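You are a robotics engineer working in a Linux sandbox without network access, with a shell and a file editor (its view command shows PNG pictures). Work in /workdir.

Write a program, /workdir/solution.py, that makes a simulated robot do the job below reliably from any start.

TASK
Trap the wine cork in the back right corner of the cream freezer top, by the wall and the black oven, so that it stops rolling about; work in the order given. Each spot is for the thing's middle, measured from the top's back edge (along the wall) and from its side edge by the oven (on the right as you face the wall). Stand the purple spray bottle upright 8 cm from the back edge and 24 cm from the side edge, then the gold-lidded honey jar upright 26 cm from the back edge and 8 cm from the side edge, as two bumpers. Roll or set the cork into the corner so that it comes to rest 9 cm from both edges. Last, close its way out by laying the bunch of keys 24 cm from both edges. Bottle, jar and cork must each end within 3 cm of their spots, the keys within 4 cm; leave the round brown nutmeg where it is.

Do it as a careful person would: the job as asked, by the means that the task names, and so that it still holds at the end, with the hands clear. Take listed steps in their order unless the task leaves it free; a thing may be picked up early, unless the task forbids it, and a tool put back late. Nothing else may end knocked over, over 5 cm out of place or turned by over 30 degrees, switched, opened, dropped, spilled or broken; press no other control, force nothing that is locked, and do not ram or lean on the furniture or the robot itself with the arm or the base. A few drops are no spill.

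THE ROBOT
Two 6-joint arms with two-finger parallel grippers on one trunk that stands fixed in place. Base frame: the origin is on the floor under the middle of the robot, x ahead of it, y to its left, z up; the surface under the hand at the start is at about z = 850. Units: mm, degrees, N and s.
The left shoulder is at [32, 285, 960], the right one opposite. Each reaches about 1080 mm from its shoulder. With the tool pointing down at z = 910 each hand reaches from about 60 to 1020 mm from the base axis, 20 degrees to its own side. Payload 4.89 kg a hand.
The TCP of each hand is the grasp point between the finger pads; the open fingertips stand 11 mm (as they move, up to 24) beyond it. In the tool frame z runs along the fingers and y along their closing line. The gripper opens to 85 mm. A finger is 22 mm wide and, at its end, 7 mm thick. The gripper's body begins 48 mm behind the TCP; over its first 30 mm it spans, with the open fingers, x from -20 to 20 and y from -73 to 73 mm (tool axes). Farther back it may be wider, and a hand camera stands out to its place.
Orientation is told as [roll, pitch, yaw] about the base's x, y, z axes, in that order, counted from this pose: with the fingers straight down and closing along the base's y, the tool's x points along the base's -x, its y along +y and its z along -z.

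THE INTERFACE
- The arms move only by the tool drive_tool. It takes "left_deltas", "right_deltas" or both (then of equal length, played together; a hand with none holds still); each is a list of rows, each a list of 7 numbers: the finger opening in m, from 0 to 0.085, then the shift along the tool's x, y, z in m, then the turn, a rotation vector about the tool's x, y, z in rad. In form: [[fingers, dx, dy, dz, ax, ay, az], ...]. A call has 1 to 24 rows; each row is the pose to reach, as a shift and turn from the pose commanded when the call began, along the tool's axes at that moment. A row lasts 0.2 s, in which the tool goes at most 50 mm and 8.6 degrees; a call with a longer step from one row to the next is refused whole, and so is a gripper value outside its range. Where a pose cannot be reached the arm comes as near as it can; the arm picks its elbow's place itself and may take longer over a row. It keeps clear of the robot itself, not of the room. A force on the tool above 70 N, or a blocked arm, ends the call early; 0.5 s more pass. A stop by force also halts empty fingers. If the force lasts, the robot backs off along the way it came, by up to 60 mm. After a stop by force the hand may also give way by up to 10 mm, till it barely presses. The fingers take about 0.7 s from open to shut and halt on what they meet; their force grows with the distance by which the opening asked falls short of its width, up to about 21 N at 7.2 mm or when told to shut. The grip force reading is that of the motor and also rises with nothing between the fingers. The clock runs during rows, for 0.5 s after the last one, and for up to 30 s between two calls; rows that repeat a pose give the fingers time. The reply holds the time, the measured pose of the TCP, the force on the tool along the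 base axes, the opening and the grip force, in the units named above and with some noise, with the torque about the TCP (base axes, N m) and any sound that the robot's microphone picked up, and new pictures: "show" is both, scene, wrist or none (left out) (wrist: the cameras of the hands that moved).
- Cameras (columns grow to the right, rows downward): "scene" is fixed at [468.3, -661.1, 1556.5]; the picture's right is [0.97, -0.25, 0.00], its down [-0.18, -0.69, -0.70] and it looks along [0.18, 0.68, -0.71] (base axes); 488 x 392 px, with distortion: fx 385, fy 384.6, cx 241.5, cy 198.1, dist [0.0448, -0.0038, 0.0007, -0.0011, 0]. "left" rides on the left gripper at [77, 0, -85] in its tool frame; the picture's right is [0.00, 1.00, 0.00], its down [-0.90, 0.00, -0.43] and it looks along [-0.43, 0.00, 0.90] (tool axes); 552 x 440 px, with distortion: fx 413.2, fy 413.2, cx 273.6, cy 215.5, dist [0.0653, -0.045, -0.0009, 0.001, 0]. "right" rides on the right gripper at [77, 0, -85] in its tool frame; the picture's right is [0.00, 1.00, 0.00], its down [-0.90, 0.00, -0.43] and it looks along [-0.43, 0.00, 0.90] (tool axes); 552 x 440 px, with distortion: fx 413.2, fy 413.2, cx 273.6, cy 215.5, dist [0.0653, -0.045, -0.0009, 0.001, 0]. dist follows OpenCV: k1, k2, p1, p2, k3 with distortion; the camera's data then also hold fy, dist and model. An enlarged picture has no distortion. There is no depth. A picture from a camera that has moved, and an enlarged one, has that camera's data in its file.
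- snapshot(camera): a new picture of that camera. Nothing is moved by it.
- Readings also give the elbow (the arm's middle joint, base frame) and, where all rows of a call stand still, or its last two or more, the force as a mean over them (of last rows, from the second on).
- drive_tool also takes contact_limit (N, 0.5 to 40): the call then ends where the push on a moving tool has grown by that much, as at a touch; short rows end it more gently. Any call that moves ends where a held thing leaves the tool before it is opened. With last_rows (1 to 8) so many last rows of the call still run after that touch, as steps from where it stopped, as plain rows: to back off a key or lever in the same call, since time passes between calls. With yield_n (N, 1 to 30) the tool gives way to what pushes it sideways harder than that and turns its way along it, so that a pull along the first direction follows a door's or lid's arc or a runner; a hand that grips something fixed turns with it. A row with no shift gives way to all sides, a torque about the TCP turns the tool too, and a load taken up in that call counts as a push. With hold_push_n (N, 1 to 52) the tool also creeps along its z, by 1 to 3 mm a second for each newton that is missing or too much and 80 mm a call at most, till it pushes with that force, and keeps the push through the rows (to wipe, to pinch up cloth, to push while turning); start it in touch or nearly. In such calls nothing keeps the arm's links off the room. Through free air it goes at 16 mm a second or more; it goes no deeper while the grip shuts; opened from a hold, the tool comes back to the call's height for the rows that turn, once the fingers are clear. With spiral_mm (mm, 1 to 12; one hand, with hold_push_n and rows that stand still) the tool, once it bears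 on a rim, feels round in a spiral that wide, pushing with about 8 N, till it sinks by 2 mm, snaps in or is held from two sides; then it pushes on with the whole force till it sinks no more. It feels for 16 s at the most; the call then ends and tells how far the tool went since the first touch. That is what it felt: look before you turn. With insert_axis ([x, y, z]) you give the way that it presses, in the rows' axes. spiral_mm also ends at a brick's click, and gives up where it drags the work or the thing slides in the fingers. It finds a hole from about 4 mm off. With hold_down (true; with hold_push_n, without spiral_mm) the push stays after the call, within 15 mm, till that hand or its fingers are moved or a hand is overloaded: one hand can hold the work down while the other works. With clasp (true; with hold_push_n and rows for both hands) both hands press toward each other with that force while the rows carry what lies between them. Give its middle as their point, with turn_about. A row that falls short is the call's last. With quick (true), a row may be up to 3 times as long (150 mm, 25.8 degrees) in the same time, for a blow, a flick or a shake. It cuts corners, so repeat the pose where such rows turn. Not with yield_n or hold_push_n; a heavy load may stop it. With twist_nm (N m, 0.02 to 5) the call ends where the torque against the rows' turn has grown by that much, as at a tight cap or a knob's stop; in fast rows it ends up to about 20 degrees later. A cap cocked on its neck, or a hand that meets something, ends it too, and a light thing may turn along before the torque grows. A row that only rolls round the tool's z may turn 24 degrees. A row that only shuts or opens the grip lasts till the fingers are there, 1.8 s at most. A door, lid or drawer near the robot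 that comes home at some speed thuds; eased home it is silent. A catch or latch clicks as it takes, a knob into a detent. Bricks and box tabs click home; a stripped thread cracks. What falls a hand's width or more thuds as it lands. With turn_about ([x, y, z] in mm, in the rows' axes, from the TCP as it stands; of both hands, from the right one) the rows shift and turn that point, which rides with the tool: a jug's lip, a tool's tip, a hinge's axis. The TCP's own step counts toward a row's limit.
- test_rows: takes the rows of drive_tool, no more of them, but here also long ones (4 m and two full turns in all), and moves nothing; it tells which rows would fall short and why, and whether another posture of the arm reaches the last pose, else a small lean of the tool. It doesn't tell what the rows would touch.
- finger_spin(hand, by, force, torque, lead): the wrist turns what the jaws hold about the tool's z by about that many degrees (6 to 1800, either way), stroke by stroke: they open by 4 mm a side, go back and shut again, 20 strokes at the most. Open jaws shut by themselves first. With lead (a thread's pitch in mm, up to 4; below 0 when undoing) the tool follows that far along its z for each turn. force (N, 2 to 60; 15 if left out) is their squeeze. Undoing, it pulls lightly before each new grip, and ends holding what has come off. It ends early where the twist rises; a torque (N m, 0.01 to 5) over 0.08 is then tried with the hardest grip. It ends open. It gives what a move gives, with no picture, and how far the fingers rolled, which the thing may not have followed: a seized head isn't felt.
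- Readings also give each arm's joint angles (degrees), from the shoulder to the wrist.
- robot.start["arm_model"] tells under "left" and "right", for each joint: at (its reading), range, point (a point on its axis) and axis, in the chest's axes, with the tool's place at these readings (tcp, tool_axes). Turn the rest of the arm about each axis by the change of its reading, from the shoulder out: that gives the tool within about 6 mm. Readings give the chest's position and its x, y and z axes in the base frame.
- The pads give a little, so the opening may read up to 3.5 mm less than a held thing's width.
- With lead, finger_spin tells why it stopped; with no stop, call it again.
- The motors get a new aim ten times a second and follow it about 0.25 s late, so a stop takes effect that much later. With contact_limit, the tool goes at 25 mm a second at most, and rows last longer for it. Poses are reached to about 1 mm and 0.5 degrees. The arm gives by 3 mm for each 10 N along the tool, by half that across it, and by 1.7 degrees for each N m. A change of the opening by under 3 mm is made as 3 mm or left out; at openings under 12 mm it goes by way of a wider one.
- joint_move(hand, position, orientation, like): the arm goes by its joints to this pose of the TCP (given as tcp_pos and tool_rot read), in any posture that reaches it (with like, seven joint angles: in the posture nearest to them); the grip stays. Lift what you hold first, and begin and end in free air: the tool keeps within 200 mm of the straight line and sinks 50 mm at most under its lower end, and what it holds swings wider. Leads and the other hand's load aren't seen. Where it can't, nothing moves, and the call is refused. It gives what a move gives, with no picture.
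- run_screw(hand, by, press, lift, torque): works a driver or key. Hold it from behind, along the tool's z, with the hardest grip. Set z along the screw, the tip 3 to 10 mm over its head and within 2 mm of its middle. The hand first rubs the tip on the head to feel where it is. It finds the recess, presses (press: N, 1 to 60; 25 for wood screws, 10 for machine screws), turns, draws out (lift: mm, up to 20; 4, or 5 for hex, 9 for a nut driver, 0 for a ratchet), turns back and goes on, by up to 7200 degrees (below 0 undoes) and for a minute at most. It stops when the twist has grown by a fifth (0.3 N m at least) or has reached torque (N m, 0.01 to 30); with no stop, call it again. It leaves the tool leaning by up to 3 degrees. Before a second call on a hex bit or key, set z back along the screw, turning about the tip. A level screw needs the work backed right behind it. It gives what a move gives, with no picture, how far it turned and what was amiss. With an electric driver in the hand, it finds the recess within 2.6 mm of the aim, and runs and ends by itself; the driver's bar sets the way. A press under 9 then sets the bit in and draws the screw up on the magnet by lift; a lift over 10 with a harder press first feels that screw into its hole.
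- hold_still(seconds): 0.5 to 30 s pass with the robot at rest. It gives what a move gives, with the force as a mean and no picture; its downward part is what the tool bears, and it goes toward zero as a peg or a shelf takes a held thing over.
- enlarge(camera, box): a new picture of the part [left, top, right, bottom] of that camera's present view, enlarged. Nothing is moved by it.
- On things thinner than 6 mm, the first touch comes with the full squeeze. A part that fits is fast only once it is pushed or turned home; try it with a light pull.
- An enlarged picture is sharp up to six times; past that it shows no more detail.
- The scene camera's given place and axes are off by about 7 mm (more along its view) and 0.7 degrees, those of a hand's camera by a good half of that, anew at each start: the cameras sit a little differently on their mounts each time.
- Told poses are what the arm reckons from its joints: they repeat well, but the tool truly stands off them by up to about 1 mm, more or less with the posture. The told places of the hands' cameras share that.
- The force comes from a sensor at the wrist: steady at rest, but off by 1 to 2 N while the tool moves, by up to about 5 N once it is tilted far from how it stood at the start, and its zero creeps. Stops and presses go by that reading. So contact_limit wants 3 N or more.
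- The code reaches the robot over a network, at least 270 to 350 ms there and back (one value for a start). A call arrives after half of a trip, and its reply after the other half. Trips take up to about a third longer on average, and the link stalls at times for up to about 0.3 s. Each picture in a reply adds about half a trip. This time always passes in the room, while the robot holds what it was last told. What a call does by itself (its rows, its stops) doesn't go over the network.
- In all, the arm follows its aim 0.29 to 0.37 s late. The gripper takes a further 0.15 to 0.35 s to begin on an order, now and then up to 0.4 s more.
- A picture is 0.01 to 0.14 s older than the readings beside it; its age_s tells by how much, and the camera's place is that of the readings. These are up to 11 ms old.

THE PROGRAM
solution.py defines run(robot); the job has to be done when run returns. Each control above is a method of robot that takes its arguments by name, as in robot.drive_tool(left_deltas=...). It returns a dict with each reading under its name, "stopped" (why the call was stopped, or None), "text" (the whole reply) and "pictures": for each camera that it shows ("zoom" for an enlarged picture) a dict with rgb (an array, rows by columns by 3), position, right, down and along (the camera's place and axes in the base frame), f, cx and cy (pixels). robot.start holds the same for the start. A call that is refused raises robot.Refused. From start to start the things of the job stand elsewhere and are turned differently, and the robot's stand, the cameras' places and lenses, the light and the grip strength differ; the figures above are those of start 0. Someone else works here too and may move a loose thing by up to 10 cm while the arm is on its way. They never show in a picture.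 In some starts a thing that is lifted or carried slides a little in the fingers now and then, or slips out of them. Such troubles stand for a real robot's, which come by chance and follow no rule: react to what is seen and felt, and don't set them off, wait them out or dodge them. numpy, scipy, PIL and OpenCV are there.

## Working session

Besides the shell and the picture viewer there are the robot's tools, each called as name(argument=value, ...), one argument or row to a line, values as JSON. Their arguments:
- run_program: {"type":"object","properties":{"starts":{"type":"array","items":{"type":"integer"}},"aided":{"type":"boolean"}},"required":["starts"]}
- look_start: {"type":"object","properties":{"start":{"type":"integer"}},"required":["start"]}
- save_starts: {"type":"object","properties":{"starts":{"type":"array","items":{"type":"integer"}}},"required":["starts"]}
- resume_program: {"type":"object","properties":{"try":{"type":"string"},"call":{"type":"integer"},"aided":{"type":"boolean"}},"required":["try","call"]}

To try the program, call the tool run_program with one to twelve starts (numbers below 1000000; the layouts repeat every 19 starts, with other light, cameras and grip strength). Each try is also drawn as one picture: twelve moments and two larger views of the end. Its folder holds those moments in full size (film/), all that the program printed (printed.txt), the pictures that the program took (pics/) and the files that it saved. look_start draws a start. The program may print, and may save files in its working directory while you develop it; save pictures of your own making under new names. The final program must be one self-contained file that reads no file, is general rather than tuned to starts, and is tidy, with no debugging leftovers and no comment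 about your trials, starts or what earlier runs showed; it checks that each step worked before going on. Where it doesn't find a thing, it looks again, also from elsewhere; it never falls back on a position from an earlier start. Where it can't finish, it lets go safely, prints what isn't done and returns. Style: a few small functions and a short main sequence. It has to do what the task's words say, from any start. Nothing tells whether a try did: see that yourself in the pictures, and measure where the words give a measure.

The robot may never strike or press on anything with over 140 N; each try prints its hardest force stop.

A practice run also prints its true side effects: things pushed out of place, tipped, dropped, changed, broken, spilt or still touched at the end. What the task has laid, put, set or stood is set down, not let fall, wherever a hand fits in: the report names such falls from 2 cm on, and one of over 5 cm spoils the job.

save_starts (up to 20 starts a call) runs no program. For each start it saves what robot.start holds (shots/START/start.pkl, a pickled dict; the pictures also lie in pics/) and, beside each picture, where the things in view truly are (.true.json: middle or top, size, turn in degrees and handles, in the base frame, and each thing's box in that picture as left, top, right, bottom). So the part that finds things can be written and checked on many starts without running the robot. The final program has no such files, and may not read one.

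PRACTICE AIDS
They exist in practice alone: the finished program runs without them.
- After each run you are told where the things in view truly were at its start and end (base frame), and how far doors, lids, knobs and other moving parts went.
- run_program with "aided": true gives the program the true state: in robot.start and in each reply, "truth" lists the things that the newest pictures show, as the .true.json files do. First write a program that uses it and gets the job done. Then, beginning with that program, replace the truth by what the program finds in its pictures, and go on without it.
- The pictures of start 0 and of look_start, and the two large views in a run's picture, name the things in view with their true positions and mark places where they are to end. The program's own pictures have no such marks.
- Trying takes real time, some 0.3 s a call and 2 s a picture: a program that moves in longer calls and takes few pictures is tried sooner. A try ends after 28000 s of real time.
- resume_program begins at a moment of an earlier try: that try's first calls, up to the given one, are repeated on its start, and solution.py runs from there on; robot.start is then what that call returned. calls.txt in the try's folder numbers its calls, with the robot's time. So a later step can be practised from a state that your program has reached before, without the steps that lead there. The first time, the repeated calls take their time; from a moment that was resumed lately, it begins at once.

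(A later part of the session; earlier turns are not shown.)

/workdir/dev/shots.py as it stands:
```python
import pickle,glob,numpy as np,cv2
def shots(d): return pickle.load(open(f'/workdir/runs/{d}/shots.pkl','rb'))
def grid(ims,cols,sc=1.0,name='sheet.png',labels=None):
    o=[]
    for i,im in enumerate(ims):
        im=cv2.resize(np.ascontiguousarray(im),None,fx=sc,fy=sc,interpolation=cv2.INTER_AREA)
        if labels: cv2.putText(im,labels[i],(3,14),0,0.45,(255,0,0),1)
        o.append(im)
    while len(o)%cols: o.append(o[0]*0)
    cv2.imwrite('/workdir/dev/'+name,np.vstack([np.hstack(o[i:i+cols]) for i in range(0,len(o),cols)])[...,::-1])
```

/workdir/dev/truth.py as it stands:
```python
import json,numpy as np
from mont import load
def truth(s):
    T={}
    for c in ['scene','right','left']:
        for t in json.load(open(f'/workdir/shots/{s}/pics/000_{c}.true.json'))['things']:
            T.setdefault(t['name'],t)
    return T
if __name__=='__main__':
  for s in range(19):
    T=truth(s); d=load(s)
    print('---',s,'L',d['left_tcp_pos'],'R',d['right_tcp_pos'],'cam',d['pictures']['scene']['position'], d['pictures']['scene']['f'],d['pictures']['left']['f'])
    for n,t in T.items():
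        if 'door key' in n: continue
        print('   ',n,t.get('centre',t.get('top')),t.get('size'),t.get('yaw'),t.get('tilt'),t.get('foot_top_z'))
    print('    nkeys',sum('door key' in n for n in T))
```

```bash
cd /workdir/dev; cat p1b_things.py p2_arm.py
```

```text
# ---------------------------------------------------------------- seeing the things

def column(*rings, x=0.0, y=0.0):
    """Points on level rings, each given as (height, radius)."""
    return np.array([[*([x, y] + radius * heading(a)), z] for z, radius in rings for a in range(0, 360, 20)])


# The convex parts of each thing in its own frame, with their colours; later parts hide earlier ones.
PARTS = {
    "bottle": [("purple", column((2, 33), (10, 35), (76, 35), (125, 14))),
               ("white", column((125, 14), (142, 14), (165, 10))),
               ("white", box((33, 41), (-4, 4), (123, 163))),
               ("white", box((33, 41), (-7, 7), (166, 182))),
               ("white", np.vstack([box((-27, 33), (-11, 11), (161, 172)), box((-4, 33), (-10, 10), (186,))]))],
    "jar": [(None, column((0, 37), (75, 37), (86, 31))), ("gold", column((86, 30.5), (100, 30.5)))],
    "keys": [(None, np.array([[-76, 18, 0], [-76, -24, 0], [-38, -66, 0], [20, -64, 0], [-8, 68, 0], [-38, 63, 0]])),
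             ("black", box((7, 56), (-13.5, 13.5), (0, 12))),
             ("black", column((8, 10.5), x=-16, y=23)), ("black", column((9, 10.5), x=-32, y=-1)),
             ("blue", column((11, 10.5), x=-9, y=-22))],
    "cork": [("brown", column((-21, 10.5), (21, 10.5), x=10.5)[:, ::-1])],
    "nutmeg": [("brown", column((1, 5), (4, 9.5), (8.5, 11), (13, 9.5), (16, 5)))],
}
ROUND = ("jar", "nutmeg")
# Conditions on brightness, redness and blueness against the top's own: 1 is well met, -1 is not at all.
COLOURS = {
    "purple": lambda v, r, b: [(r + b - 0.25) / 0.08, (r + 0.04) / 0.04, (v + 0.95) / 0.15],
    "white": lambda v, r, b: [np.maximum(0.6 * v + b - 0.12, 0) / 0.15, (0.3 - r - b) / 0.08, (v + 0.4) / 0.15],
    "gold": lambda v, r, b: [(-0.31 - b) / 0.1, (v + 0.65) / 0.15],
    "black": lambda v, r, b: [(-0.7 - v) / 0.2, (0.16 - r) / 0.05, (0.6 + r - b) / 0.1],
    "blue": lambda v, r, b: [(b - r - 0.42) / 0.12],
    "brown": lambda v, r, b: [(r - 0.08 * v - 0.105) / 0.035, (0.1 - b) / 0.05, (b + 0.42) / 0.1, -v / 0.1],
    None: lambda v, r, b: [0 * v],
}


def placed(points, place):
    """Points of a thing's own frame in the base frame."""
    return on_top(place[:2] + points[:, :2] @ heading([place[2], place[2] + 90])) + points * [0, 0, 1]


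@dataclass
class Sighting:
    place: np.ndarray
    fit: float      # of the colours to the shape: 1 at best
    share: float    # of the thing that is in view

    def grade(self):
        return self.fit - (1 - self.share)


class Finder:
    """Lays the shape of one thing over the colours of a view."""

    def __init__(self, view, name, top, places):
        self.view, self.name, self.top = view, name, top
        self.colours, self.shapes = zip(*PARTS[name])
        self.main = next(i for i, colour in enumerate(self.colours) if colour)
        self.clear = view.clear.copy()
        for other in takewhile(name.__ne__, PARTS):
            for _, points in PARTS[other] if other in places else []:
                self.clear &= ~view.outline(placed(points, places[other]))
        tint = view.tint(top).transpose(2, 0, 1)
        counted = self.clear & (view.over(top) | (name in TALL))
        votes = {colour: np.min(COLOURS[colour](*tint), 0).clip(-1, 1) * counted for colour in {None, *self.colours}}
        self.votes = np.array([votes[colour] for colour in (None, *self.colours)])

    def paint(self, place):
        """For each pixel, the number of the part that shows there, from 1."""
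        parts = np.zeros(self.clear.shape, np.uint8)
        for number, points in enumerate(self.shapes, 1):
            cv2.fillConvexPoly(parts, self.view.hull(placed(points, place)), number, shift=4)
        return parts

    def score(self, place):
        parts = self.paint(place).ravel()
        pixels = np.flatnonzero(parts)
        return self.votes.reshape(len(self.votes), -1)[parts[pixels], pixels].sum()

    def refine(self, place, turn=10.0):
        """The best place near a guess; with no turn, the yaw is kept."""
        simplex = place + np.vstack([[-2, -2, 0], np.diag([4, 4, turn])])
        options = {"initial_simplex": simplex, "xatol": 0.3, "fatol": np.inf, "maxfev": 200}
        return minimize(lambda p: -self.score(p), place, method="Nelder-Mead", options=options).x

    def judge(self, place):
        """Weigh the right colours inside the shape against the main colour just outside it."""
        parts = self.paint(place)
        inside = np.array([False, *map(bool, self.colours)])[parts] & self.clear
        near = cv2.distanceTransform(np.uint8(parts != self.main + 1), cv2.DIST_L2, 3) < 0.15 * np.sqrt(inside.sum())
        rim = self.votes[self.main + 1][near & (parts == 0)].clip(0)
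        fit = self.score(place) / (inside.sum() + 20) - 1.5 * rim.sum() / (len(rim) + 20)
        corners = [placed(points * [1.2, 1.2, 1], place) for colour, points in PARTS[self.name] if colour]
        shares = [self.view.lookup(self.clear, points).mean() for points in corners]
        return Sighting(place, fit, (shares[0] + np.mean(shares)) / 2)

    def sightings(self):
        """Places on the top that fit the largest patches of the thing's main colour."""
        patches = cv2.morphologyEx(np.uint8(self.votes[self.main + 1] > 0), cv2.MORPH_OPEN, np.ones((7, 7)))
        _, _, stats, middles = cv2.connectedComponentsWithStats(patches)
        centre, reach = self.shapes[self.main].mean(0), BULK[self.name][0] / 3
        spots = [self.view.locate(middles[i], centre[2])[0] for i in 1 + np.argsort(-stats[1:, 4])]
        shifts = [np.zeros(2), *reach * heading(range(0, 360, 45)) * [1.2, 1.6]]
        yaws = [0] if self.name in ROUND else range(0, 360, 20)
        for spot in [spot for spot in spots if self.top.inset(spot) > -20][:3]:
            guesses = [np.array([*spot + (shift - centre[:2]) @ heading([yaw, yaw + 90]), yaw])
                       for yaw, shift in product(yaws, shifts)]
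            place = max(map(self.refine, sorted(guesses, key=self.score)[-3:]), key=self.score)
            if self.top.inset(place[:2]) > 0:
                yield self.judge(place)

# ---------------------------------------------------------------- the arms

def hand_balls(opening):
    """Balls (x, y, z, radius in the tool frame) that enclose the fingers, and the rest of the hand."""
    tip, half = finger_tip(opening), opening / 2
    fingers = [(x, s * (half + 6.5), tip - z, 6.5) for x, s, z in product((-5, 5), (-1, 1), (5, 15, 25, 35))]
    body = [(0, s * y, z, 17) for s in (-1, 1) for y, z in ((half + 16, tip - 48), (56, -70), (55, -90))]
    body += [(0, y, -72, 24) for y in (-25, 0, 25)] + [(0, 0, z, 42) for z in (-120, -155, -190, -225, -262)]
    body += [(81, 0, -102, 22), (55, 0, -118, 10), (-42, 0, -107, 26)]
    return np.array(fingers), np.array(body)


class Arm:
    """One arm: its reach and shape, and its moves."""

    def __init__(self, robot, side):
        self.robot, self.side, self.opening = robot, side, OPEN
        self.mirror = 1 if side == "right" else -1
        self.mount_error, self.cream = np.zeros(6), None
        model = robot.start["arm_model"][side]
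        joints, across, tcp = np.array(model["point"]), np.array(model["axis"][1]), np.array(model["tcp"])
        self.base = joints[0] + robot.start["chest position"]
        self.upper, self.fore = (norm(np.cross(joints[a] - joints[b], across)) for a, b in ((3, 1), (4, 3)))
        self.offset = (tcp - joints[0]) @ across
        self.wrist = norm(np.cross(tcp - joints[5], model["tool_axes"][2]))
        self.length = (tcp - joints[5]) @ model["tool_axes"][2]
        self.home = np.array([420, -330 * self.mirror, 1210, 0, 0], float)
        self.pose = np.zeros(5)
        self.read(robot.start)

    def read(self, reply):
        turn = Rotation.from_euler("xyz", reply[self.side + "_tool_rot"], degrees=True)
        self.axes = (turn.as_matrix() * [-1, 1, -1]).T
        yaw = np.degrees(np.arctan2(-self.axes[1, 0], self.axes[1, 1]))
        tilt = -np.degrees(np.arcsin(self.axes[0, 2]))
        self.pose = np.array([*reply[self.side + "_tcp_pos"], self.pose[3] + wrap(yaw - self.pose[3]), tilt])
        self.width, self.force = reply[self.side + "_grip_width"], reply[self.side + "_wrist_force"]

    def view(self):
        reply = self.robot.snapshot(camera=self.side)  # DEV
        SHOTS.append(dict(side=self.side, opening=self.width, pose=self.pose, pic=reply['pictures'][self.side], truth=reply.get('truth'), mount=self.mount_error, cream=self.cream))  # DEV
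        log('view', len(SHOTS) - 1, self.side)  # DEV
        return View(reply["pictures"][self.side], self)  # DEV
        return View(self.robot.snapshot(camera=self.side)["pictures"][self.side], self)

    def links(self, poses):
        """Whether each pose is reached with room to spare, and points along the forearm and wrist."""
        x, y, z = np.moveaxis(tool_axes(poses), -2, 0)
        centre = poses[:, :3] - self.length * z
        flat = (centre - self.base)[:, :2]
        swing = np.arctan2(flat[:, 1], flat[:, 0]) - np.arcsin(np.clip(self.offset / norm(flat), -1, 1))
        out = np.stack([np.cos(swing), np.sin(swing), 0 * swing], -1)
        across = np.cross([0, 0, 1], out)
        link = np.cross(z, across)
        square = norm(link)
        link /= square[:, None]
        knuckle = centre - self.wrist * link
        far, high = ((knuckle - self.base) * out).sum(-1), knuckle[:, 2] - self.base[2]
        span = np.hypot(far, high)
        bend = np.clip((self.upper ** 2 + span ** 2 - self.fore ** 2) / (2 * self.upper * span), -1, 1)
        rise = (np.arctan2(high, far) + np.arccos(bend))[:, None]
        elbow = self.base + self.upper * (np.cos(rise) * out + np.sin(rise) * [0, 0, 1])
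        end = knuckle - self.offset * across
        roll = np.degrees(np.arctan2((link * y).sum(-1), -(link * x).sum(-1)))
        ok = (span < self.upper + self.fore - 8) & (far > 200) & (square > 0.5) & ((link * out).sum(-1) > 0.3)
        ok &= (np.abs(roll) < 168) & (np.abs(np.degrees(swing) - poses[:, 3] - roll) < 90)
        points = [elbow + t * (end - elbow) for t in (0.3, 0.5, 0.65, 0.8, 0.9)]
        points += [end + t * (knuckle - end) for t in (-0.1, 0.15, 0.4, 0.7)]
        points += [knuckle + t * (centre - knuckle) for t in (-0.1, 0.3, 0.7, 1.1)]
        return ok, np.stack(points, 1)

    def drive(self, way, step=40.0, **options):
        """Go through the poses, easing in and out; returns why it was stopped, or None."""
        way = np.array([self.pose, *way])
        legs = np.diff(way, axis=0)
        rows = np.maximum(norm(legs[:, :3]) / step, norm(legs[:, 3:]) / min(7.0, step / 4))
        marks = np.concatenate([[0], np.cumsum(rows + 1e-6)])
        count = int(np.ceil(marks[-1]))
        times = np.cumsum([0.3, 0.7] + [1.0] * (count - 1) + [0.7, 0.3] if step > 10 else [1.0] * count)
        poses = np.stack([np.interp(times / times[-1] * marks[-1], marks, c) for c in way.T], -1)
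        for chunk in np.array_split(poses, -(-len(poses) // 24)):
            shifts = (chunk[:, :3] - self.pose[:3]) @ self.axes.T / 1000
            turns = Rotation.from_matrix(self.axes @ tool_axes(chunk).transpose(0, 2, 1)).as_rotvec()
            stopped = self.send(np.hstack([shifts, turns]), **options)
            if stopped:
                return stopped
            if norm(self.pose[:3] - chunk[-1, :3]) > 10 or norm(self.pose[3:] - chunk[-1, 3:]) > 4:
                return "fell short"
        return None

    def send(self, deltas, **options):
        rows = [[self.opening / 1000, *map(float, row)] for row in deltas]
        reply = self.robot.drive_tool(**{self.side + "_deltas": rows}, **options)
        self.read(reply)
        log(self.side, len(rows), np.round(self.pose, 1), 'w', self.width, 'ff', reply[self.side + '_finger_force'], 'F', reply[self.side + '_wrist_force'], 'T', reply[self.side + '_torque'], 'stop', reply['stopped'], 't', reply['time'])  # DEV
        return reply["stopped"]

    def go(self, way, step=40.0, **options):
        stopped = self.drive(way, step, **options)
        if stopped:
            raise Trouble(f"the {self.side} arm stopped: {stopped}")

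    def grip(self, opening):
        self.opening = opening
        self.send(np.zeros((3, 6)))

    def weigh(self):
        """The downward force on the hand at rest."""
        self.send(np.zeros((4, 6)))
        return -self.force[2]
```

```bash
cd /workdir/dev; cat p3_plan.py p4_main.py
```

```text
# ---------------------------------------------------------------- planning

class Room:
    """What one arm has to keep clear of, with a given opening and perhaps a load in its fingers.

    A tall thing that has not been found is taken to stand anywhere on the top.
    """

    def __init__(self, world, arm, opening=OPEN, without=None, load=()):
        self.top, self.arm = world.top, arm
        self.things = [(place[:2], *BULK[name]) for name, place in world.places.items() if name != without]
        self.things += [(self.top.to_base(-TOP_SIZE / 2), norm(TOP_SIZE) / 2, BULK[name][1])
                        for name in TALL if name not in world.places]
        self.other = next(a for a in world.arms if a is not arm).home
        fingers, body = hand_balls(opening)
        self.balls = np.vstack([fingers, np.reshape(load, (-1, 4)), body])
        self.low = len(self.balls) - len(body)

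    def clearance(self, poses):
        """The least gap to anything at each pose; far below zero where the arm does not reach."""
        ok, links = self.arm.links(poses)
        points = poses[ok, None, :3] + self.balls[:, :3] @ tool_axes(poses[ok])
        points = np.concatenate([points, links[ok]], 1)
        radii = np.concatenate([self.balls[:, 3], np.full(links.shape[1], 44.0)])
        x, y, z = np.moveaxis(points, -1, 0)
        u, v = np.moveaxis(self.top.to_top(points[..., :2]), -1, 0)
        gap = np.minimum(WALL_GAP - u, norm(np.maximum(np.stack([OVEN[0] - u, OVEN[1] - v, z - OVEN[2]], -1), 0)))
        gap[:, self.low:] = np.minimum(gap, z - TOP_Z)[:, self.low:]
        gap = np.minimum(gap, np.hypot(np.maximum(np.hypot(x - self.other[0], y - self.other[1]) - 130, 0),
                                       np.maximum(self.other[2] - 40 - z, 0)))
        for (cx, cy), radius, height in self.things:
            gap = np.minimum(gap, np.hypot(np.maximum(np.hypot(x - cx, y - cy) - radius, 0),
                                           np.maximum(z - TOP_Z - height, 0)))
        result = np.full(len(poses), -1000.0)
        result[ok] = (gap - radii).min(1, initial=1000.0)
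        return result

    def approach_clearance(self, poses):
        """The least gap on the way in along the fingers and straight up to the carrying height."""
        gap = self.clearance(poses)
        for along in [backed_off(poses, STAND_OFF * t) for t in (1, 0.66, 0.33)] + [raised(poses, CARRY_HEIGHT)]:
            free = gap > 0
            gap[free] = np.minimum(gap[free], self.clearance(along[free]))
        return gap

    def route(self, start, end, vias, margin):
        """The shortest way over some of the via poses that keeps the margin, or None."""
        weights = np.array([1, 1, 1, 1.5, 3])
        nodes = np.vstack([start, end, vias[self.clearance(vias) > margin][:80]])
        own = np.clip(self.clearance(nodes) - 2, -10, margin)
        cost = norm((nodes[:, None] - nodes) * weights) + 60
        checked = set()
        while True:
            length, before = dijkstra(cost, indices=1, return_predecessors=True)
            if np.isinf(length[0]):
                return None
            path = [0]
            while path[-1] != 1:
                path.append(before[path[-1]])
            for a, b in zip(path, path[1:]):
                if (a, b) not in checked:
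                    checked.add((a, b))
                    line = np.linspace(nodes[a], nodes[b], int(cost[a, b] / 12))[1:-1]
                    ends = [own[n] + 0.15 * norm((line - nodes[n]) * weights) for n in (a, b)]
                    if (self.clearance(line) < np.minimum(np.minimum(*ends), margin)).any():
                        cost[a, b] = cost[b, a] = np.inf
                        break
            else:
                return nodes[path[1:]]

    def free_route(self, end):
        """A way for the empty hand."""
        start, rng = self.arm.pose, np.random.default_rng(0)
        vias = start + rng.random((600, 1)) * (end - start) + rng.uniform(-1, 1, (600, 5)) * [200, 200, 0, 30, 25]
        vias[:, 2] = rng.uniform(TOP_Z + 120, TOP_Z + 420, len(vias))
        for margin in (45, 25, 10):
            way = self.route(start, end, vias, margin)
            if way is not None:
                return way
        raise Trouble(f"no free way for the {self.arm.side} arm")

    def carry_route(self, start, end, height):
        """A way for a load at a height over the top, round the other things, or None."""
        start, end, rng = raised(start, height), raised(end, height), np.random.default_rng(0)
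        vias = start + rng.random((1500, 1)) * (end - start)
        vias[:, :2] = self.top.to_base(rng.uniform(70 - TOP_SIZE, [-50, -50], (len(vias), 2)))
        vias[:, 3] += rng.uniform(-50, 50, len(vias))
        for margin in (25, 12):
            way = self.route(start, end, vias, margin)
            if way is not None:
                return np.vstack([start, way])
        return None


@dataclass
class Grip:
    """A way to take a thing."""
    yaws: list          # of the tool, from the thing's own yaw
    tilts: list
    point: tuple        # where the thing is held: ahead of its middle, and above the top
    pad: tuple          # where that point lies in the tool frame
    width: float
    opening: float
    weight: float = 0.0  # in N, where it is enough to be felt
    rolls: bool = False  # whether the thing may be turned about the closing line
    penalty: float = 0.0

    def poses(self, middle, yaws, tilts, turn):
        """Tool poses for the thing with its middle there and its own yaw at tool yaw + turn."""
        poses = np.array([[0, 0, TOP_Z + self.point[1], yaw, tilt] for yaw, tilt in product(yaws, tilts)], float)
        poses[:, :2] = middle + self.point[0] * heading(poses[:, 3] + turn)
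        axes = tool_axes(poses)
        poses[:, :3] -= self.pad @ axes
        lowest = poses[:, 2] + finger_tip(self.width) * axes[:, 2, 2] - 11 * np.abs(axes[:, 0, 2])
        poses[:, 2] += np.maximum(TOP_Z + 2 - lowest, 0)
        return poses


ANY_TILT = list(range(-55, 56, 5))
GRIPS = {
    "bottle": [Grip([skew, skew + 180], ANY_TILT, (0, 170), (0, 0, 0), 22, OPEN if skew else 70,
                    weight=3.2, penalty=3 * abs(skew)) for skew in (0, -15, 15, -30, 30)],
    "jar": [Grip(list(range(0, 360, 15)), list(range(-35, 36, 5)), (0, 95), (0, 0, 0), 61, OPEN, weight=6.0)],
    "cork": [Grip([-90, 90], ANY_TILT, (0, 10.5), (3, 0, 13.5), 42, 66, rolls=True),
             Grip([0, 180], ANY_TILT, (0, 10.5), (0, 0, 15), 21, 44, penalty=60)],
    "keys": [Grip([0, 180], list(range(-15, 16, 5)), (31, 6), (0, 0, 19.5), 28, 52)],
}


@dataclass
class Plan:
    name: str
    arm: Arm
    grip: Grip
    pick: np.ndarray
    carry: np.ndarray
    put: np.ndarray


def load_balls(name, place, pose):
    """Balls, in the tool frame, that enclose a thing held at that pose."""
    radius, height = BULK[name]
    if name == "keys":
        balls = [[*(place[:2] + (radius - 18) * heading(a)), TOP_Z + 12, 18] for a in range(0, 360, 30)]
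    else:
        balls = [[*place[:2], TOP_Z + z, radius + 2] for z in np.arange(10, height - 5, 25)]
    balls = np.array(balls)
    balls[:, :3] = (balls[:, :3] - pose[:3]) @ tool_axes(pose).T
    return balls


def awkwardness(poses, gap):
    """A cost for leaning, for a far turn of the wrist and for little room."""
    return np.abs(poses[:, 4]) + 0.1 * np.abs(poses[:, 3]) + 3 * np.maximum(30 - gap, 0)


def workable(room, poses):
    """Those of the poses that the hand can get in and out of, with their costs."""
    gap = room.approach_clearance(poses)
    return poses[gap > 5], awkwardness(poses, gap)[gap > 5]


def pairings(world, arm, name, grip, goal):
    """(cost, pick pose, put pose) for the ways of moving a thing with this arm and grip."""
    place, room = world.places[name], Room(world, arm, grip.opening, name)
    turns = [-offset for offset in grip.yaws] if grip.point[0] else [0]
    for turn in turns:
        offsets = [-turn] if grip.point[0] else grip.yaws
        yaws = [wrap(place[2] + offset) + lap for offset in offsets for lap in (-360, 0, 360)]
        picks, pick_cost = workable(room, grip.poses(place[:2], yaws, grip.tilts, turn))
        puts, put_cost = workable(room, grip.poses(goal, range(-195, 196, 10), grip.tilts, turn))
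        for pick, cost in zip(picks, pick_cost):
            fits = (puts[:, 4] == pick[4]) | grip.rolls
            costs = cost + put_cost[fits] + 0.15 * norm(puts[fits, 3:] - pick[3:]) + grip.penalty
            yield from ((costs[i], pick, puts[fits][i]) for i in np.argsort(costs)[:4])


def plan_move(world, name, goal):
    """The handiest way to bring a thing to the goal, carrying it low; None if there is none."""
    options = [(cost, arm, grip, pick, put) for arm in world.arms for grip in GRIPS[name]
               for cost, pick, put in pairings(world, arm, name, grip, goal)]
    options.sort(key=lambda option: option[0])
    for cost, arm, grip, pick, put in options[:4] + options[4::max(1, len(options) // 8)]:
        room = Room(world, arm, grip.width, name, load_balls(name, world.places[name], pick))
        carry = room.carry_route(pick, put, CARRY_HEIGHT)
        if carry is not None:
            log('plan', name, arm.side, 'cost', round(cost), 'grip', GRIPS[name].index(grip), np.round(pick), np.round(put), 'vias', len(carry) - 2, 'of', len(options))  # DEV
            return Plan(name, arm, grip, pick, carry, put)
    return None


def free_spots(world, name):
    """Places where a thing is in nobody's way, the roomiest first."""
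    spots = world.top.grid(BULK[name][0] + 30, 50).reshape(-1, 2)
    taken = [(other, place[:2]) for other, place in world.places.items()] + [(other, world.spot(other)) for other in SPOTS]
    room = np.min([norm(spots - xy) - BULK[other][0] for other, xy in taken], 0)
    return spots[np.argsort(-room)][:4]


def viewpoints(world, arm, target):
    """Poses from which this arm's camera looks at the target, with costs: the straighter down the better."""
    poses = np.array([[*target, yaw, tilt] for yaw in range(-195, 196, 15) for tilt in range(-50, 21, 5)], float)
    for nearer in (0, 30, 60):
        distance = max(TOP_Z + 320 - target[2], 230) - nearer
        lookouts, axes = poses.copy(), tool_axes(poses)
        lookouts[:, :3] -= (CAMERA_AT + distance * CAMERA_ALONG) @ axes
        slant = np.degrees(np.arccos(np.clip(-(CAMERA_ALONG @ axes)[:, 2], -1, 1)))
        cost = slant + 0.2 * nearer + 0.02 * norm(lookouts - arm.pose) + 0.06 * np.abs(poses[:, 3] - arm.pose[3]) + 0.1 * np.abs(poses[:, 4])
        free = Room(world, arm).clearance(lookouts) > 35
        yield from ((c, arm, pose) for c, pose in zip(cost[free], lookouts[free]))


# ---------------------------------------------------------------- keeping track

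class World:
    """The arms, the top and where the things on it were last seen."""

    def __init__(self, robot):
        self.arms = [Arm(robot, "left"), Arm(robot, "right")]
        self.places = {}
        views = [View(robot.start["pictures"][arm.side], arm) for arm in self.arms]
        self.top, _ = fit_top(views, rough_top(views), 22)

    def spot(self, name):
        return self.top.to_base([EDGE_MARGIN - SPOTS[name][0], -SPOTS[name][1]])

    def off_spot(self, name):
        """The thing's distance from its spot, as a share of what is allowed."""
        return norm(self.places[name][:2] - self.spot(name)) / SPOTS[name][2]

    def park(self, but=None):
        for arm in self.arms:
            if arm is not but and norm(arm.pose - arm.home) > 20:
                arm.go(Room(self, arm).free_route(arm.home))

    def travel(self, arm, pose):
        self.park(but=arm)
        arm.opening = OPEN
        arm.go(Room(self, arm).free_route(pose))

    def tour(self, arm, shift):
        """Views of the whole top and its edges."""
        for x, y, z, yaw, tilt in SURVEY:
            pose = np.array([x, y * arm.mirror, z, yaw * arm.mirror, tilt], float)
            pose[:2] += self.top.to_base(shift - TOP_SIZE / 2)
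            poses = np.repeat([pose], 30, 0)
            poses[:, :2] = np.linspace(pose[:2], arm.home[:2], 30)
            for pose in poses[Room(self, arm).clearance(poses) > 30][:1]:
                self.travel(arm, pose)
                yield arm.view()

    def survey(self):
        """Measure the top, calibrate the cameras on it and see where everything is."""
        for arm in self.arms:
            arm.go([[*arm.pose[:2], arm.home[2], 0, 0], arm.home])
        views = []
        for shift in ([0, 0], [60, -60], [-40, 60]):
            views += [view for arm in self.arms for view in self.tour(arm, shift)]
            for reach in (20, 8, 5):
                self.top, support = fit_top(views, self.top, reach)
            if support >= 25:
                break
        else:
            raise Trouble("the edges of the top are not to be made out")
        for arm in self.arms:
            arm.cream = np.median(np.vstack([view.top_colours(self.top) for view in views if view.arm is arm]), 0)
        self.observe(views)
        for name in PARTS:
            if name not in self.places and not self.search(name) and name in SPOTS:
                raise Trouble(f"the {name} is nowhere to be seen")

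    def observe(self, views, wanted=None):
        """Note where the things are; returns whether the wanted one was seen."""
        seen = False
        for name in PARTS:
            sightings = [s for view in views for s in Finder(view, name, self.top, self.places).sightings()]
            best = max(sightings, key=Sighting.grade, default=None)
            if best: log('   ', name, np.round(best.place, 1), 'uv', np.round(self.top.to_top(best.place[:2])), 'fit %.2f share %.2f' % (best.fit, best.share))  # DEV
            if best is None or best.grade() < 0.3:
                continue
            if name == wanted or name not in self.places:
                self.places[name], seen = best.place, seen or name == wanted
            elif best.grade() > 0.55 and norm(best.place[:2] - self.places[name][:2]) > 15:
                log('OTHER MOVED', name, np.round(self.places[name]), np.round(best.place))  # DEV
                self.places[name] = best.place
        return seen

    def look(self, name, xy, aside=None):
        """Look down on a place, perhaps from elsewhere than a given pose; returns whether the thing was seen."""
        options = [option for arm in self.arms for option in viewpoints(self, arm, on_top(xy, BULK[name][1]))
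                   if aside is None or min(norm(option[2][:3] - pose[:3]) for pose in aside) > 110]
        if not options:
            return False
        _, arm, pose = min(options, key=lambda option: option[0])
        self.travel(arm, pose)
        return self.observe([arm.view()], name)

    def search(self, name):
        """Look for a thing all over the top."""
        self.places.pop(name, None)
        return any(self.look(name, xy) for xy in self.top.grid(90, 170).reshape(-1, 2))

    def locate(self, name):
        """Get a good look at a thing from above."""
        for _ in range(4):
            if name in self.places:
                aim = self.places[name][:2]
                if self.look(name, aim) or self.look(name, aim, aside=[arm.pose for arm in self.arms]):
                    if norm(self.places[name][:2] - aim) < 30:
                        return
                    continue
            if not self.search(name):
                break
        raise Trouble(f"the {name} is not to be seen")

    def confirm(self, arm, name, leeway):
        """Check from close by that a thing is still where it was; returns the small correction."""
        finder = Finder(arm.view(), name, self.top, self.places)
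        sighting = finder.judge(finder.refine(self.places[name], turn=0))
        shift = sighting.place[:2] - self.places[name][:2]
        log('    confirm', name, np.round(shift, 1), 'fit %.2f share %.2f' % (sighting.fit, sighting.share))  # DEV
        if sighting.fit < 0.3 or norm(shift) > leeway:
            raise Trouble(f"the {name} is no longer where it was")
        self.places[name] = sighting.place
        return shift


# ---------------------------------------------------------------- the job

def next_move(world, name):
    """A move to the thing's spot; failing that, one that clears its way or brings it within better reach."""
    plan = plan_move(world, name, world.spot(name))
    if plan:
        return plan
    ends = np.array([world.spot(name), world.places[name][:2]])
    in_way = [other for other in SPOTS if other != name and other in world.places and world.off_spot(other) > 1
              and norm(ends - world.places[other][:2]).min() < BULK[name][0] + BULK[other][0] + 50]
    for thing in [*in_way, name]:
        world.locate(thing)
        plan = next(filter(None, (plan_move(world, thing, spot) for spot in free_spots(world, thing))), None)
        if plan:
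            return plan
    raise Trouble(f"there is no way to move the {name}")


def reach_for(world, plan):
    """Bring the open fingers round the thing, watching that it stays where it is."""
    arm = plan.arm
    shift = world.confirm(arm, plan.name, 12)
    plan.pick[:2] += shift
    plan.carry[0, :2] += shift
    arm.opening = plan.grip.opening
    arm.go([backed_off(plan.pick, 35)], 20)
    world.confirm(arm, plan.name, 7)
    arm.go([plan.pick], 5, contact_limit=6)
    world.confirm(arm, plan.name, 7)


def check_held(plan):
    if abs(plan.arm.width - plan.grip.width) > 6:
        raise Trouble(f"the {plan.name} is not properly in the fingers")


def carry(plan):
    """Take the thing and carry it just above the top; stop as soon as it touches anything."""
    arm = plan.arm
    empty = arm.weigh()
    arm.grip(0)
    check_held(plan)
    arm.go(plan.carry[:1], 10)
    check_held(plan)
    if plan.grip.weight and arm.weigh() - empty < plan.grip.weight / 2:
        raise Trouble(f"the {plan.name} did not come off the top")
    arm.go(plan.carry[1:], 15, contact_limit=3 if plan.grip.weight else 6)
    check_held(plan)


def set_down(world, plan):
    """Lower whatever is held until it touches the top, and note where the thing is now."""
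    arm, place = plan.arm, world.places[plan.name]
    if arm.width > 8:
        arm.drive([[*arm.pose[:2], min(plan.pick[2], plan.put[2]) - 4, *arm.pose[3:]]], 2.5, contact_limit=4)
    turn = arm.pose[3] - plan.pick[3]
    xy = arm.pose[:2] + (place[:2] - plan.pick[:2]) @ heading([turn, turn + 90])
    world.places[plan.name] = np.array([*xy, place[2] + turn])


def let_go(world, plan):
    """Open the hand and draw it back along its fingers, or upward where there is no room for that."""
    arm = plan.arm
    arm.grip(plan.grip.opening)
    back = backed_off(arm.pose, STAND_OFF)
    free = Room(world, arm, arm.opening, plan.name).clearance(np.linspace(arm.pose, back, 5)).min() > -3
    arm.go([back if free else raised(arm.pose, 50)], 20)


def move(world, plan):
    """Carry out a plan; whatever happens, it ends with the thing on the top and the hand drawn back."""
    stand_off = backed_off(plan.pick, STAND_OFF)
    world.travel(plan.arm, stand_off)
    try:
        reach_for(world, plan)
    except Trouble:
        plan.arm.go([stand_off], 20)
        raise
    try:
        carry(plan)
    finally:
        set_down(world, plan)
        let_go(world, plan)


def bring(world, name, slack):
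    """Move a thing until it is seen to be on its spot."""
    for attempt in range(10):
        try:
            world.locate(name)
            log('OFF', name, round(world.off_spot(name) * SPOTS[name][2], 1))  # DEV
            if world.off_spot(name) < min(slack + 0.05 * attempt, 0.65):
                return
            move(world, next_move(world, name))
        except Trouble as trouble:
            if name not in world.places:
                raise
            print(f"Trying again: {trouble}.")
            log('TROUBLE', trouble)  # DEV
    raise Trouble(f"the {name} could not be brought to its spot")


def run(robot):
    world, done = World(robot), set()
    try:
        world.survey()
        for slack in (0.4, 0.65):   # the second round checks that everything has stayed
            for name in SPOTS:
                done.discard(name)
                bring(world, name, slack)
                done.add(name)
        world.park()
    except (Trouble, robot.Refused) as trouble:
        print(f"Stopped: {trouble}. Not done: {', '.join(name for name in SPOTS if name not in done) or 'parking'}.")
        with suppress(Trouble, robot.Refused):
            world.park()
    finally:  # DEV
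        import pickle; pickle.dump((SHOTS, world.top.corner, world.top.yaw), open('views.pkl', 'wb'))  # DEV
```

```bash
cd /workdir/dev; cat rv.py; cat tfind.py; cat tfind2.py; ls ../runs; grep -n "confirm\|TROUBLE" ../runs/008_start10/log.txt
```

```text
"""helpers for views.pkl of unaided runs"""
import sys,types,pickle,re,glob,os,time
from truth import *
from shots import grid
exec(open('/workdir/dev/full.py').read()); log=lambda *a:None
def run_data(run):
    S,corner,yaw=pickle.load(open(f'/workdir/runs/{run}/views.pkl','rb'))
    robot=types.SimpleNamespace(start=load(int(run.split('start')[1])%19)); arms={h:Arm(robot,h) for h in('left','right')}
    for x in S: arms[x['side']].mount_error=x['mount']; arms[x['side']].cream=x['cream'] if x['cream'] is not None else arms[x['side']].cream
    m=[l for l in open(f'/workdir/runs/{run}/log.txt') if l.startswith('fit_top')][-1]; X=np.array(m[m.index('[')+1:m.index(']')].split(),float)
    arms['left'].mount_error,arms['right'].mount_error=X[4:10],X[10:16]
    top=Top(corner,yaw)
    def view(i):
        x=S[i]; a=arms[x['side']]; a.pose=x['pose']; a.axes=tool_axes(a.pose); a.width=x['opening']; return View(x['pic'],a)
    for h,a in arms.items(): a.cream=np.median(np.vstack([view(i).top_colours(top) for i in range(10) if S[i]['side']==h]),0)
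    return S,view,top
if __name__=='__main__':
    run,name=sys.argv[1:3]; S,view,top=run_data(run); ims=[]; lab=[]
    for i in map(int,sys.argv[3:]):
        v=view(i); f=Finder(v,name,top,{}); t=v.tint(top)
        g=lambda a,lo,hi: np.dstack([np.uint8(np.clip((a-lo)/(hi-lo),0,1)*255)]*3)
        ims+=[S[i]['pic']['rgb'],g(t[...,1],-.3,.3),g(t[...,2],-.4,.4),g(f.votes[f.main+1],-1,1)]; lab+=[str(i),'r','b','votes']
    grid(ims,4,0.75,labels=lab)
from tstat import *
import pickle,sys
R=[]
for run in RUNS[int(sys.argv[1])::2]:
    S,arms,top,g,cream=data(run)
    for h in arms: arms[h].cream=cream[h]
    for i,x in enumerate(S):
        t=x['tag'].split()[0]
        if t not in('survey','look','hover','near','check'): continue
        v=view_of(x,arms); P=fix(x['places'])
        for n in PARTS:
            t0=time.time(); f=Finder(v,n,top,P)
            C=[(s.place,float(s.fit),float(s.share)) for s in f.sightings()]
            t1=time.time()-t0
            p=f.refine(P[n]+[2,-2,1],0) if x['tag'].endswith(n) else P[n]
            R.append(dict(run=run,i=i,tag=x['tag'],name=n,true=P[n],cands=C,local=(p,f.judge(p).fit,f.judge(p).share),time=t1,inset=[top.inset(c[0][:2]) for c in C]))
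pickle.dump(R,open(f'/tmp/find{sys.argv[1]}.pkl','wb'))
import pickle,numpy as np
np.set_printoptions(suppress=True,linewidth=200)
R=sum((pickle.load(open(f'/tmp/find{k}.pkl','rb')) for k in (0,1)),[])
def err(n,p,t):
    per={'cork':180}.get(n,360)
    return np.linalg.norm(p[:2]-t[:2]), 0 if n in('jar','nutmeg') else abs((p[2]-t[2]+per/2)%per-per/2)
for n in ('bottle','jar','keys','cork','nutmeg'):
    rs=[r for r in R if r['name']==n]
    print('==',n,'time',np.mean([r['time'] for r in rs]).round(2))
    fp=[(round(c[1],2),round(c[2],2),r['run'][4:],r['i'],r['tag'],round(err(n,c[0],r['true'])[0]),round(ins)) for r in rs for c,ins in zip(r['cands'],r['inset']) if err(n,c[0],r['true'])[0]>10 and c[2]>0.5]
    print(' false',sorted(fp)[::-1][:6])
    tp=[(round(c[1],2),round(c[2],2),r['run'][4:],r['i'],r['tag']) for r in rs for c in r['cands'] if err(n,c[0],r['true'])[0]<=10 and c[2]>0.8]
    print(' true',len(tp),np.percentile([t[0] for t in tp],[5,25,50]).round(2),sorted(tp)[:4])
    print(' missed',[(r['run'][4:],r['i'],r['tag']) for r in rs if r['local'][2]>0.9 and not any(err(n,c[0],r['true'])[0]<=10 for c in r['cands'])])
    for t in ('look','hover','near','check'):
        q=[r for r in rs if r['tag']==f'{t} {n}']
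        if not q: continue
        best=[max(r['cands'],key=lambda c:c[1]*c[2]) if t in('look','check') and r['cands'] else r['local'] for r in q]
        print('  ',t,' '.join('%.1f/%.0f(%.2f,%.2f)'%(*err(n,b[0],r['true']),b[1],b[2]) for b,r in zip(best,q)))
002_start13
003_start0
003_start5
004_start0
004_start5
005_start1
005_start15
005_start2
005_start4
005_start5
005_start7
008_start10
008_start18
008_start3
008_start8
47:    confirm bottle [1.4 3.1] fit 0.76 share 0.85
50:    confirm bottle [-0.8  0.8] fit 0.74 share 0.81
53:    confirm bottle [-0.4 -0.1] fit 0.64 share 0.79
78:    confirm jar [2.9 0.9] fit 0.95 share 1.00
81:    confirm jar [0.5 0. ] fit 0.95 share 1.00
84:    confirm jar [-0.5 -0. ] fit 0.79 share 0.70
93:TROUBLE the right arm stopped: stopped in row 10 (right hand): the force on the tool changed by as much as was asked; the commanded pose now lies on the row's line, as far along as the tool got
102:    confirm jar [-1.5  0.3] fit 0.95 share 1.00
105:    confirm jar [-0.6  0. ] fit 0.93 share 1.00
108:    confirm jar [0.2 0. ] fit 0.81 share 0.72
130:    confirm cork [-2.6  1. ] fit 0.53 share 1.00
133:    confirm cork [ 0.3 -0.6] fit 0.38 share 1.00
136:    confirm cork [-0.5  0.5] fit 0.02 share 0.79
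138:TROUBLE the cork is no longer where it was
147:    confirm cork [-0.2 -0.5] fit 0.29 share 1.00
149:TROUBLE the cork is no longer where it was
158:    confirm cork [-0.1 -0.2] fit 0.24 share 1.00
160:TROUBLE the cork is no longer where it was
170:    confirm cork [2.3 1. ] fit 0.88 share 1.00
173:    confirm cork [0.7 0.1] fit 0.92 share 1.00
176:    confirm cork [0.3 0.2] fit 0.76 share 0.78
200:    confirm keys [-1.1 -1.2] fit 0.84 share 1.00
203:    confirm keys [0.5 0.2] fit 0.81 share 0.89
206:    confirm keys [ 0.5 -0.1] fit 0.64 share 0.79
```

```bash
cd /workdir/runs; grep -n "confirm\|TROUBLE" 008_start3/log.txt 008_start8/log.txt 008_start18/log.txt; nproc; free -g
```

```text
008_start3/log.txt:46:    confirm bottle [-2.1  1. ] fit 0.85 share 0.87
008_start3/log.txt:49:    confirm bottle [-0.6 -0.4] fit 0.85 share 0.87
008_start3/log.txt:52:    confirm bottle [-0.4  0.1] fit 0.83 share 0.84
008_start3/log.txt:75:    confirm jar [-2.8  1.4] fit 0.96 share 1.00
008_start3/log.txt:78:    confirm jar [-0.1  0.1] fit 0.94 share 1.00
008_start3/log.txt:81:    confirm jar [-0.5  0.3] fit 0.80 share 0.70
008_start3/log.txt:105:    confirm cork [1.  0.8] fit 0.72 share 1.00
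008_start3/log.txt:108:    confirm cork [0.2 0.1] fit 0.73 share 1.00
008_start3/log.txt:111:    confirm cork [1.5 0.3] fit 0.61 share 0.74
008_start3/log.txt:135:    confirm keys [-2.7  0.9] fit 0.80 share 1.00
008_start3/log.txt:138:    confirm keys [ 0.6 -0.2] fit 0.76 share 0.89
008_start3/log.txt:141:    confirm keys [-0.5  0.5] fit 0.30 share 0.73
008_start8/log.txt:45:    confirm bottle [ 1.4 -1.1] fit 0.70 share 0.95
008_start8/log.txt:48:    confirm bottle [-0.2 -0.1] fit 0.68 share 0.92
008_start8/log.txt:51:    confirm bottle [ 0.5 -0.3] fit 0.63 share 0.85
008_start8/log.txt:75:    confirm jar [-1.8  0.5] fit 0.94 share 1.00
008_start8/log.txt:78:    confirm jar [-0.4 -0. ] fit 0.94 share 1.00
008_start8/log.txt:81:    confirm jar [0.3 0.4] fit 0.94 share 0.81
008_start8/log.txt:105:    confirm cork [-0.2  0.5] fit 0.92 share 1.00
008_start8/log.txt:108:    confirm cork [-0.4  0.9] fit 0.89 share 1.00
008_start8/log.txt:111:    confirm cork [ 0.5 -0. ] fit 0.90 share 0.70
008_start8/log.txt:118:TROUBLE the right arm stopped: stopped in row 16 (right hand): the held thing left the tool; the commanded pose is now the measured one
008_start8/log.txt:128:    confirm cork [-0.3 -0.3] fit 0.87 share 1.00
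008_start8/log.txt:131:    confirm cork [-0.4  0.5] fit 0.82 share 1.00
008_start8/log.txt:134:    confirm cork [ 0.2 -0.3] fit 0.65 share 0.75
008_start8/log.txt:156:    confirm keys [0.5 0.4] fit 0.85 share 0.98
008_start8/log.txt:159:    confirm keys [0.1 0.3] fit 0.88 share 0.97
008_start8/log.txt:162:    confirm keys [0.2 0.2] fit 0.83 share 0.97
008_start18/log.txt:47:    confirm bottle [-4.4  3. ] fit 0.57 share 1.00
008_start18/log.txt:50:    confirm bottle [-0.1  0.6] fit 0.51 share 1.00
008_start18/log.txt:53:    confirm bottle [-0.  -0.4] fit 0.43 share 1.00
008_start18/log.txt:78:    confirm jar [-1.7  0.1] fit 0.96 share 1.00
008_start18/log.txt:81:    confirm jar [ 55.3 -50.8] fit 0.90 share 0.50
008_start18/log.txt:83:TROUBLE the jar is no longer where it was
008_start18/log.txt:98:    confirm jar [-1.6 -0.4] fit 0.96 share 1.00
008_start18/log.txt:101:    confirm jar [-1.   0.1] fit 0.95 share 1.00
008_start18/log.txt:104:    confirm jar [-0.   0.4] fit 0.92 share 0.78
008_start18/log.txt:113:TROUBLE the right arm stopped: stopped in row 6 (right hand): the force on the tool changed by as much as was asked; the commanded pose now lies on the row's line, as far along as the tool got
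008_start18/log.txt:123:    confirm jar [-1.1 -1. ] fit 0.97 share 1.00
008_start18/log.txt:126:    confirm jar [-0.8  0. ] fit 0.95 share 1.00
008_start18/log.txt:129:    confirm jar [-0.5  0.5] fit 0.92 share 0.75
008_start18/log.txt:156:    confirm cork [ 3.8 -0.7] fit 0.89 share 1.00
008_start18/log.txt:159:    confirm cork [0. 0.] fit 0.90 share 0.94
008_start18/log.txt:162:    confirm cork [ 0.6 -0.4] fit 0.93 share 0.53
008_start18/log.txt:187:    confirm keys [-1.2  1.4] fit 0.75 share 1.00
008_start18/log.txt:190:    confirm keys [-0.2  1.7] fit 0.69 share 0.89
008_start18/log.txt:193:    confirm keys [-0.3  1. ] fit 0.63 share 0.73
2
               total        used        free      shared  buff/cache   available
Mem:               3           0           3           0           0           3
Swap:              0           0           0
```

```bash
cd /workdir/dev; sed -n 132,142p ../runs/008_start3/log.txt | cut -c1-150;  sed -n 44,54p ../runs/008_start18/log.txt | cut -c1-150; sed -n 126,137p ../runs/008_start10/log.txt | cut -c1-150
```

```text
right 23 [ 420.1 -331.2 1208.6    0.1    0.2] w 84.8 ff 0.0 F [0.1, 0.0, -0.3] T [0.03, 0.03, -0.02] stop None t 257.7
left 14 [728.9 150.1 965.1 -66.1   0. ] w 85.1 ff 0.1 F [-0.7, 0.4, -0.3] T [-0.07, -0.11, -0.02] stop None t 261.5
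view 26 left
    confirm keys [-2.7  0.9] fit 0.80 share 1.00
left 6 [727.2 151.9 910.8 -66.5  -0. ] w 52.5 ff 0.2 F [-0.6, 0.4, -0.2] T [-0.06, -0.11, 0.01] stop None t 264.3
view 27 left
    confirm keys [ 0.6 -0.2] fit 0.76 share 0.89
left 8 [726.5 152.1 875.3 -66.   -0. ] w 52.5 ff 0.1 F [0.3, -0.1, 0.0] T [-0.01, 0.02, 0.01] stop None t 267.4
view 28 left
    confirm keys [-0.5  0.5] fit 0.30 share 0.73
left 4 [726.6 152.1 875.4 -66.   -0. ] w 52.5 ff 0.1 F [0.4, 0.1, 0.0] T [-0.03, 0.03, 0.01] stop None t 269.8
right 17 [ 419.9 -330.8 1210.5   -0.1    0.1] w 85.2 ff 0.1 F [-0.2, 0.1, -0.2] T [-0.01, -0.02, 0.0] stop None t 92.8
left 15 [ 768.4   55.3 1109.1   64.1   10. ] w 85.2 ff 0.0 F [-0.6, -0.2, 0.0] T [0.04, -0.06, -0.01] stop None t 96.8
view 11 left
    confirm bottle [-4.4  3. ] fit 0.57 share 1.00
left 6 [ 767.7   65.9 1053.4   63.6    9.9] w 70.4 ff 0.1 F [0.1, 0.0, 0.4] T [0.03, 0.01, 0.01] stop None t 99.9
view 12 left
    confirm bottle [-0.1  0.6] fit 0.51 share 1.00
left 7 [ 770.7   70.8 1020.8   63.6    9.9] w 70.4 ff 0.0 F [-0.2, 0.0, -0.2] T [0.04, -0.03, 0.01] stop None t 102.9
view 13 left
    confirm bottle [-0.  -0.4] fit 0.43 share 1.00
left 4 [ 770.6   70.8 1020.7   63.6    9.9] w 70.4 ff 0.0 F [0.0, 0.1, -0.1] T [0.01, 0.0, 0.01] stop None t 105.3
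plan cork right cost 115 grip 0 [ 659. -247.  875.  138.   -5.] [1003.  -28.  876.   15.   35.] vias 1 of 150
right 20 [ 649.7 -258.9 1012.     8.7  -15.4] w 85.0 ff 0.1 F [1.2, -0.9, -0.8] T [0.12, 0.21, -0.03] stop None t 235.6
right 20 [ 653.  -241.7  964.6  138.    -5.2] w 85.0 ff 0.1 F [-0.9, 0.6, 0.6] T [-0.07, -0.13, 0.03] stop None t 240.5
view 25 right
    confirm cork [-2.6  1. ] fit 0.53 share 1.00
right 6 [ 654.5 -244.5  909.4  137.9   -5.1] w 66.5 ff 0.1 F [-0.9, -0.1, 0.1] T [0.01, -0.14, 0.05] stop None t 243.2
view 26 right
    confirm cork [ 0.3 -0.6] fit 0.38 share 1.00
right 7 [ 656.6 -245.5  874.2  137.9   -5.2] w 66.5 ff 0.0 F [-0.9, 0.2, 0.1] T [-0.02, -0.15, 0.03] stop None t 246.1
view 27 right
    confirm cork [-0.5  0.5] fit 0.02 share 0.79
right 8 [ 653.  -242.2  964.9  137.9   -4.9] w 66.5 ff 0.1 F [-0.6, 0.4, -0.8] T [-0.06, -0.08, 0.0] stop None t 249.3
```

```bash
cd /workdir/dev; python rv.py 008_start3 keys 26 27 28 && cp sheet.png a.png; python rv.py 008_start18 bottle 11 12 13 && cp sheet.png b.png
```

```text
(no output)
```

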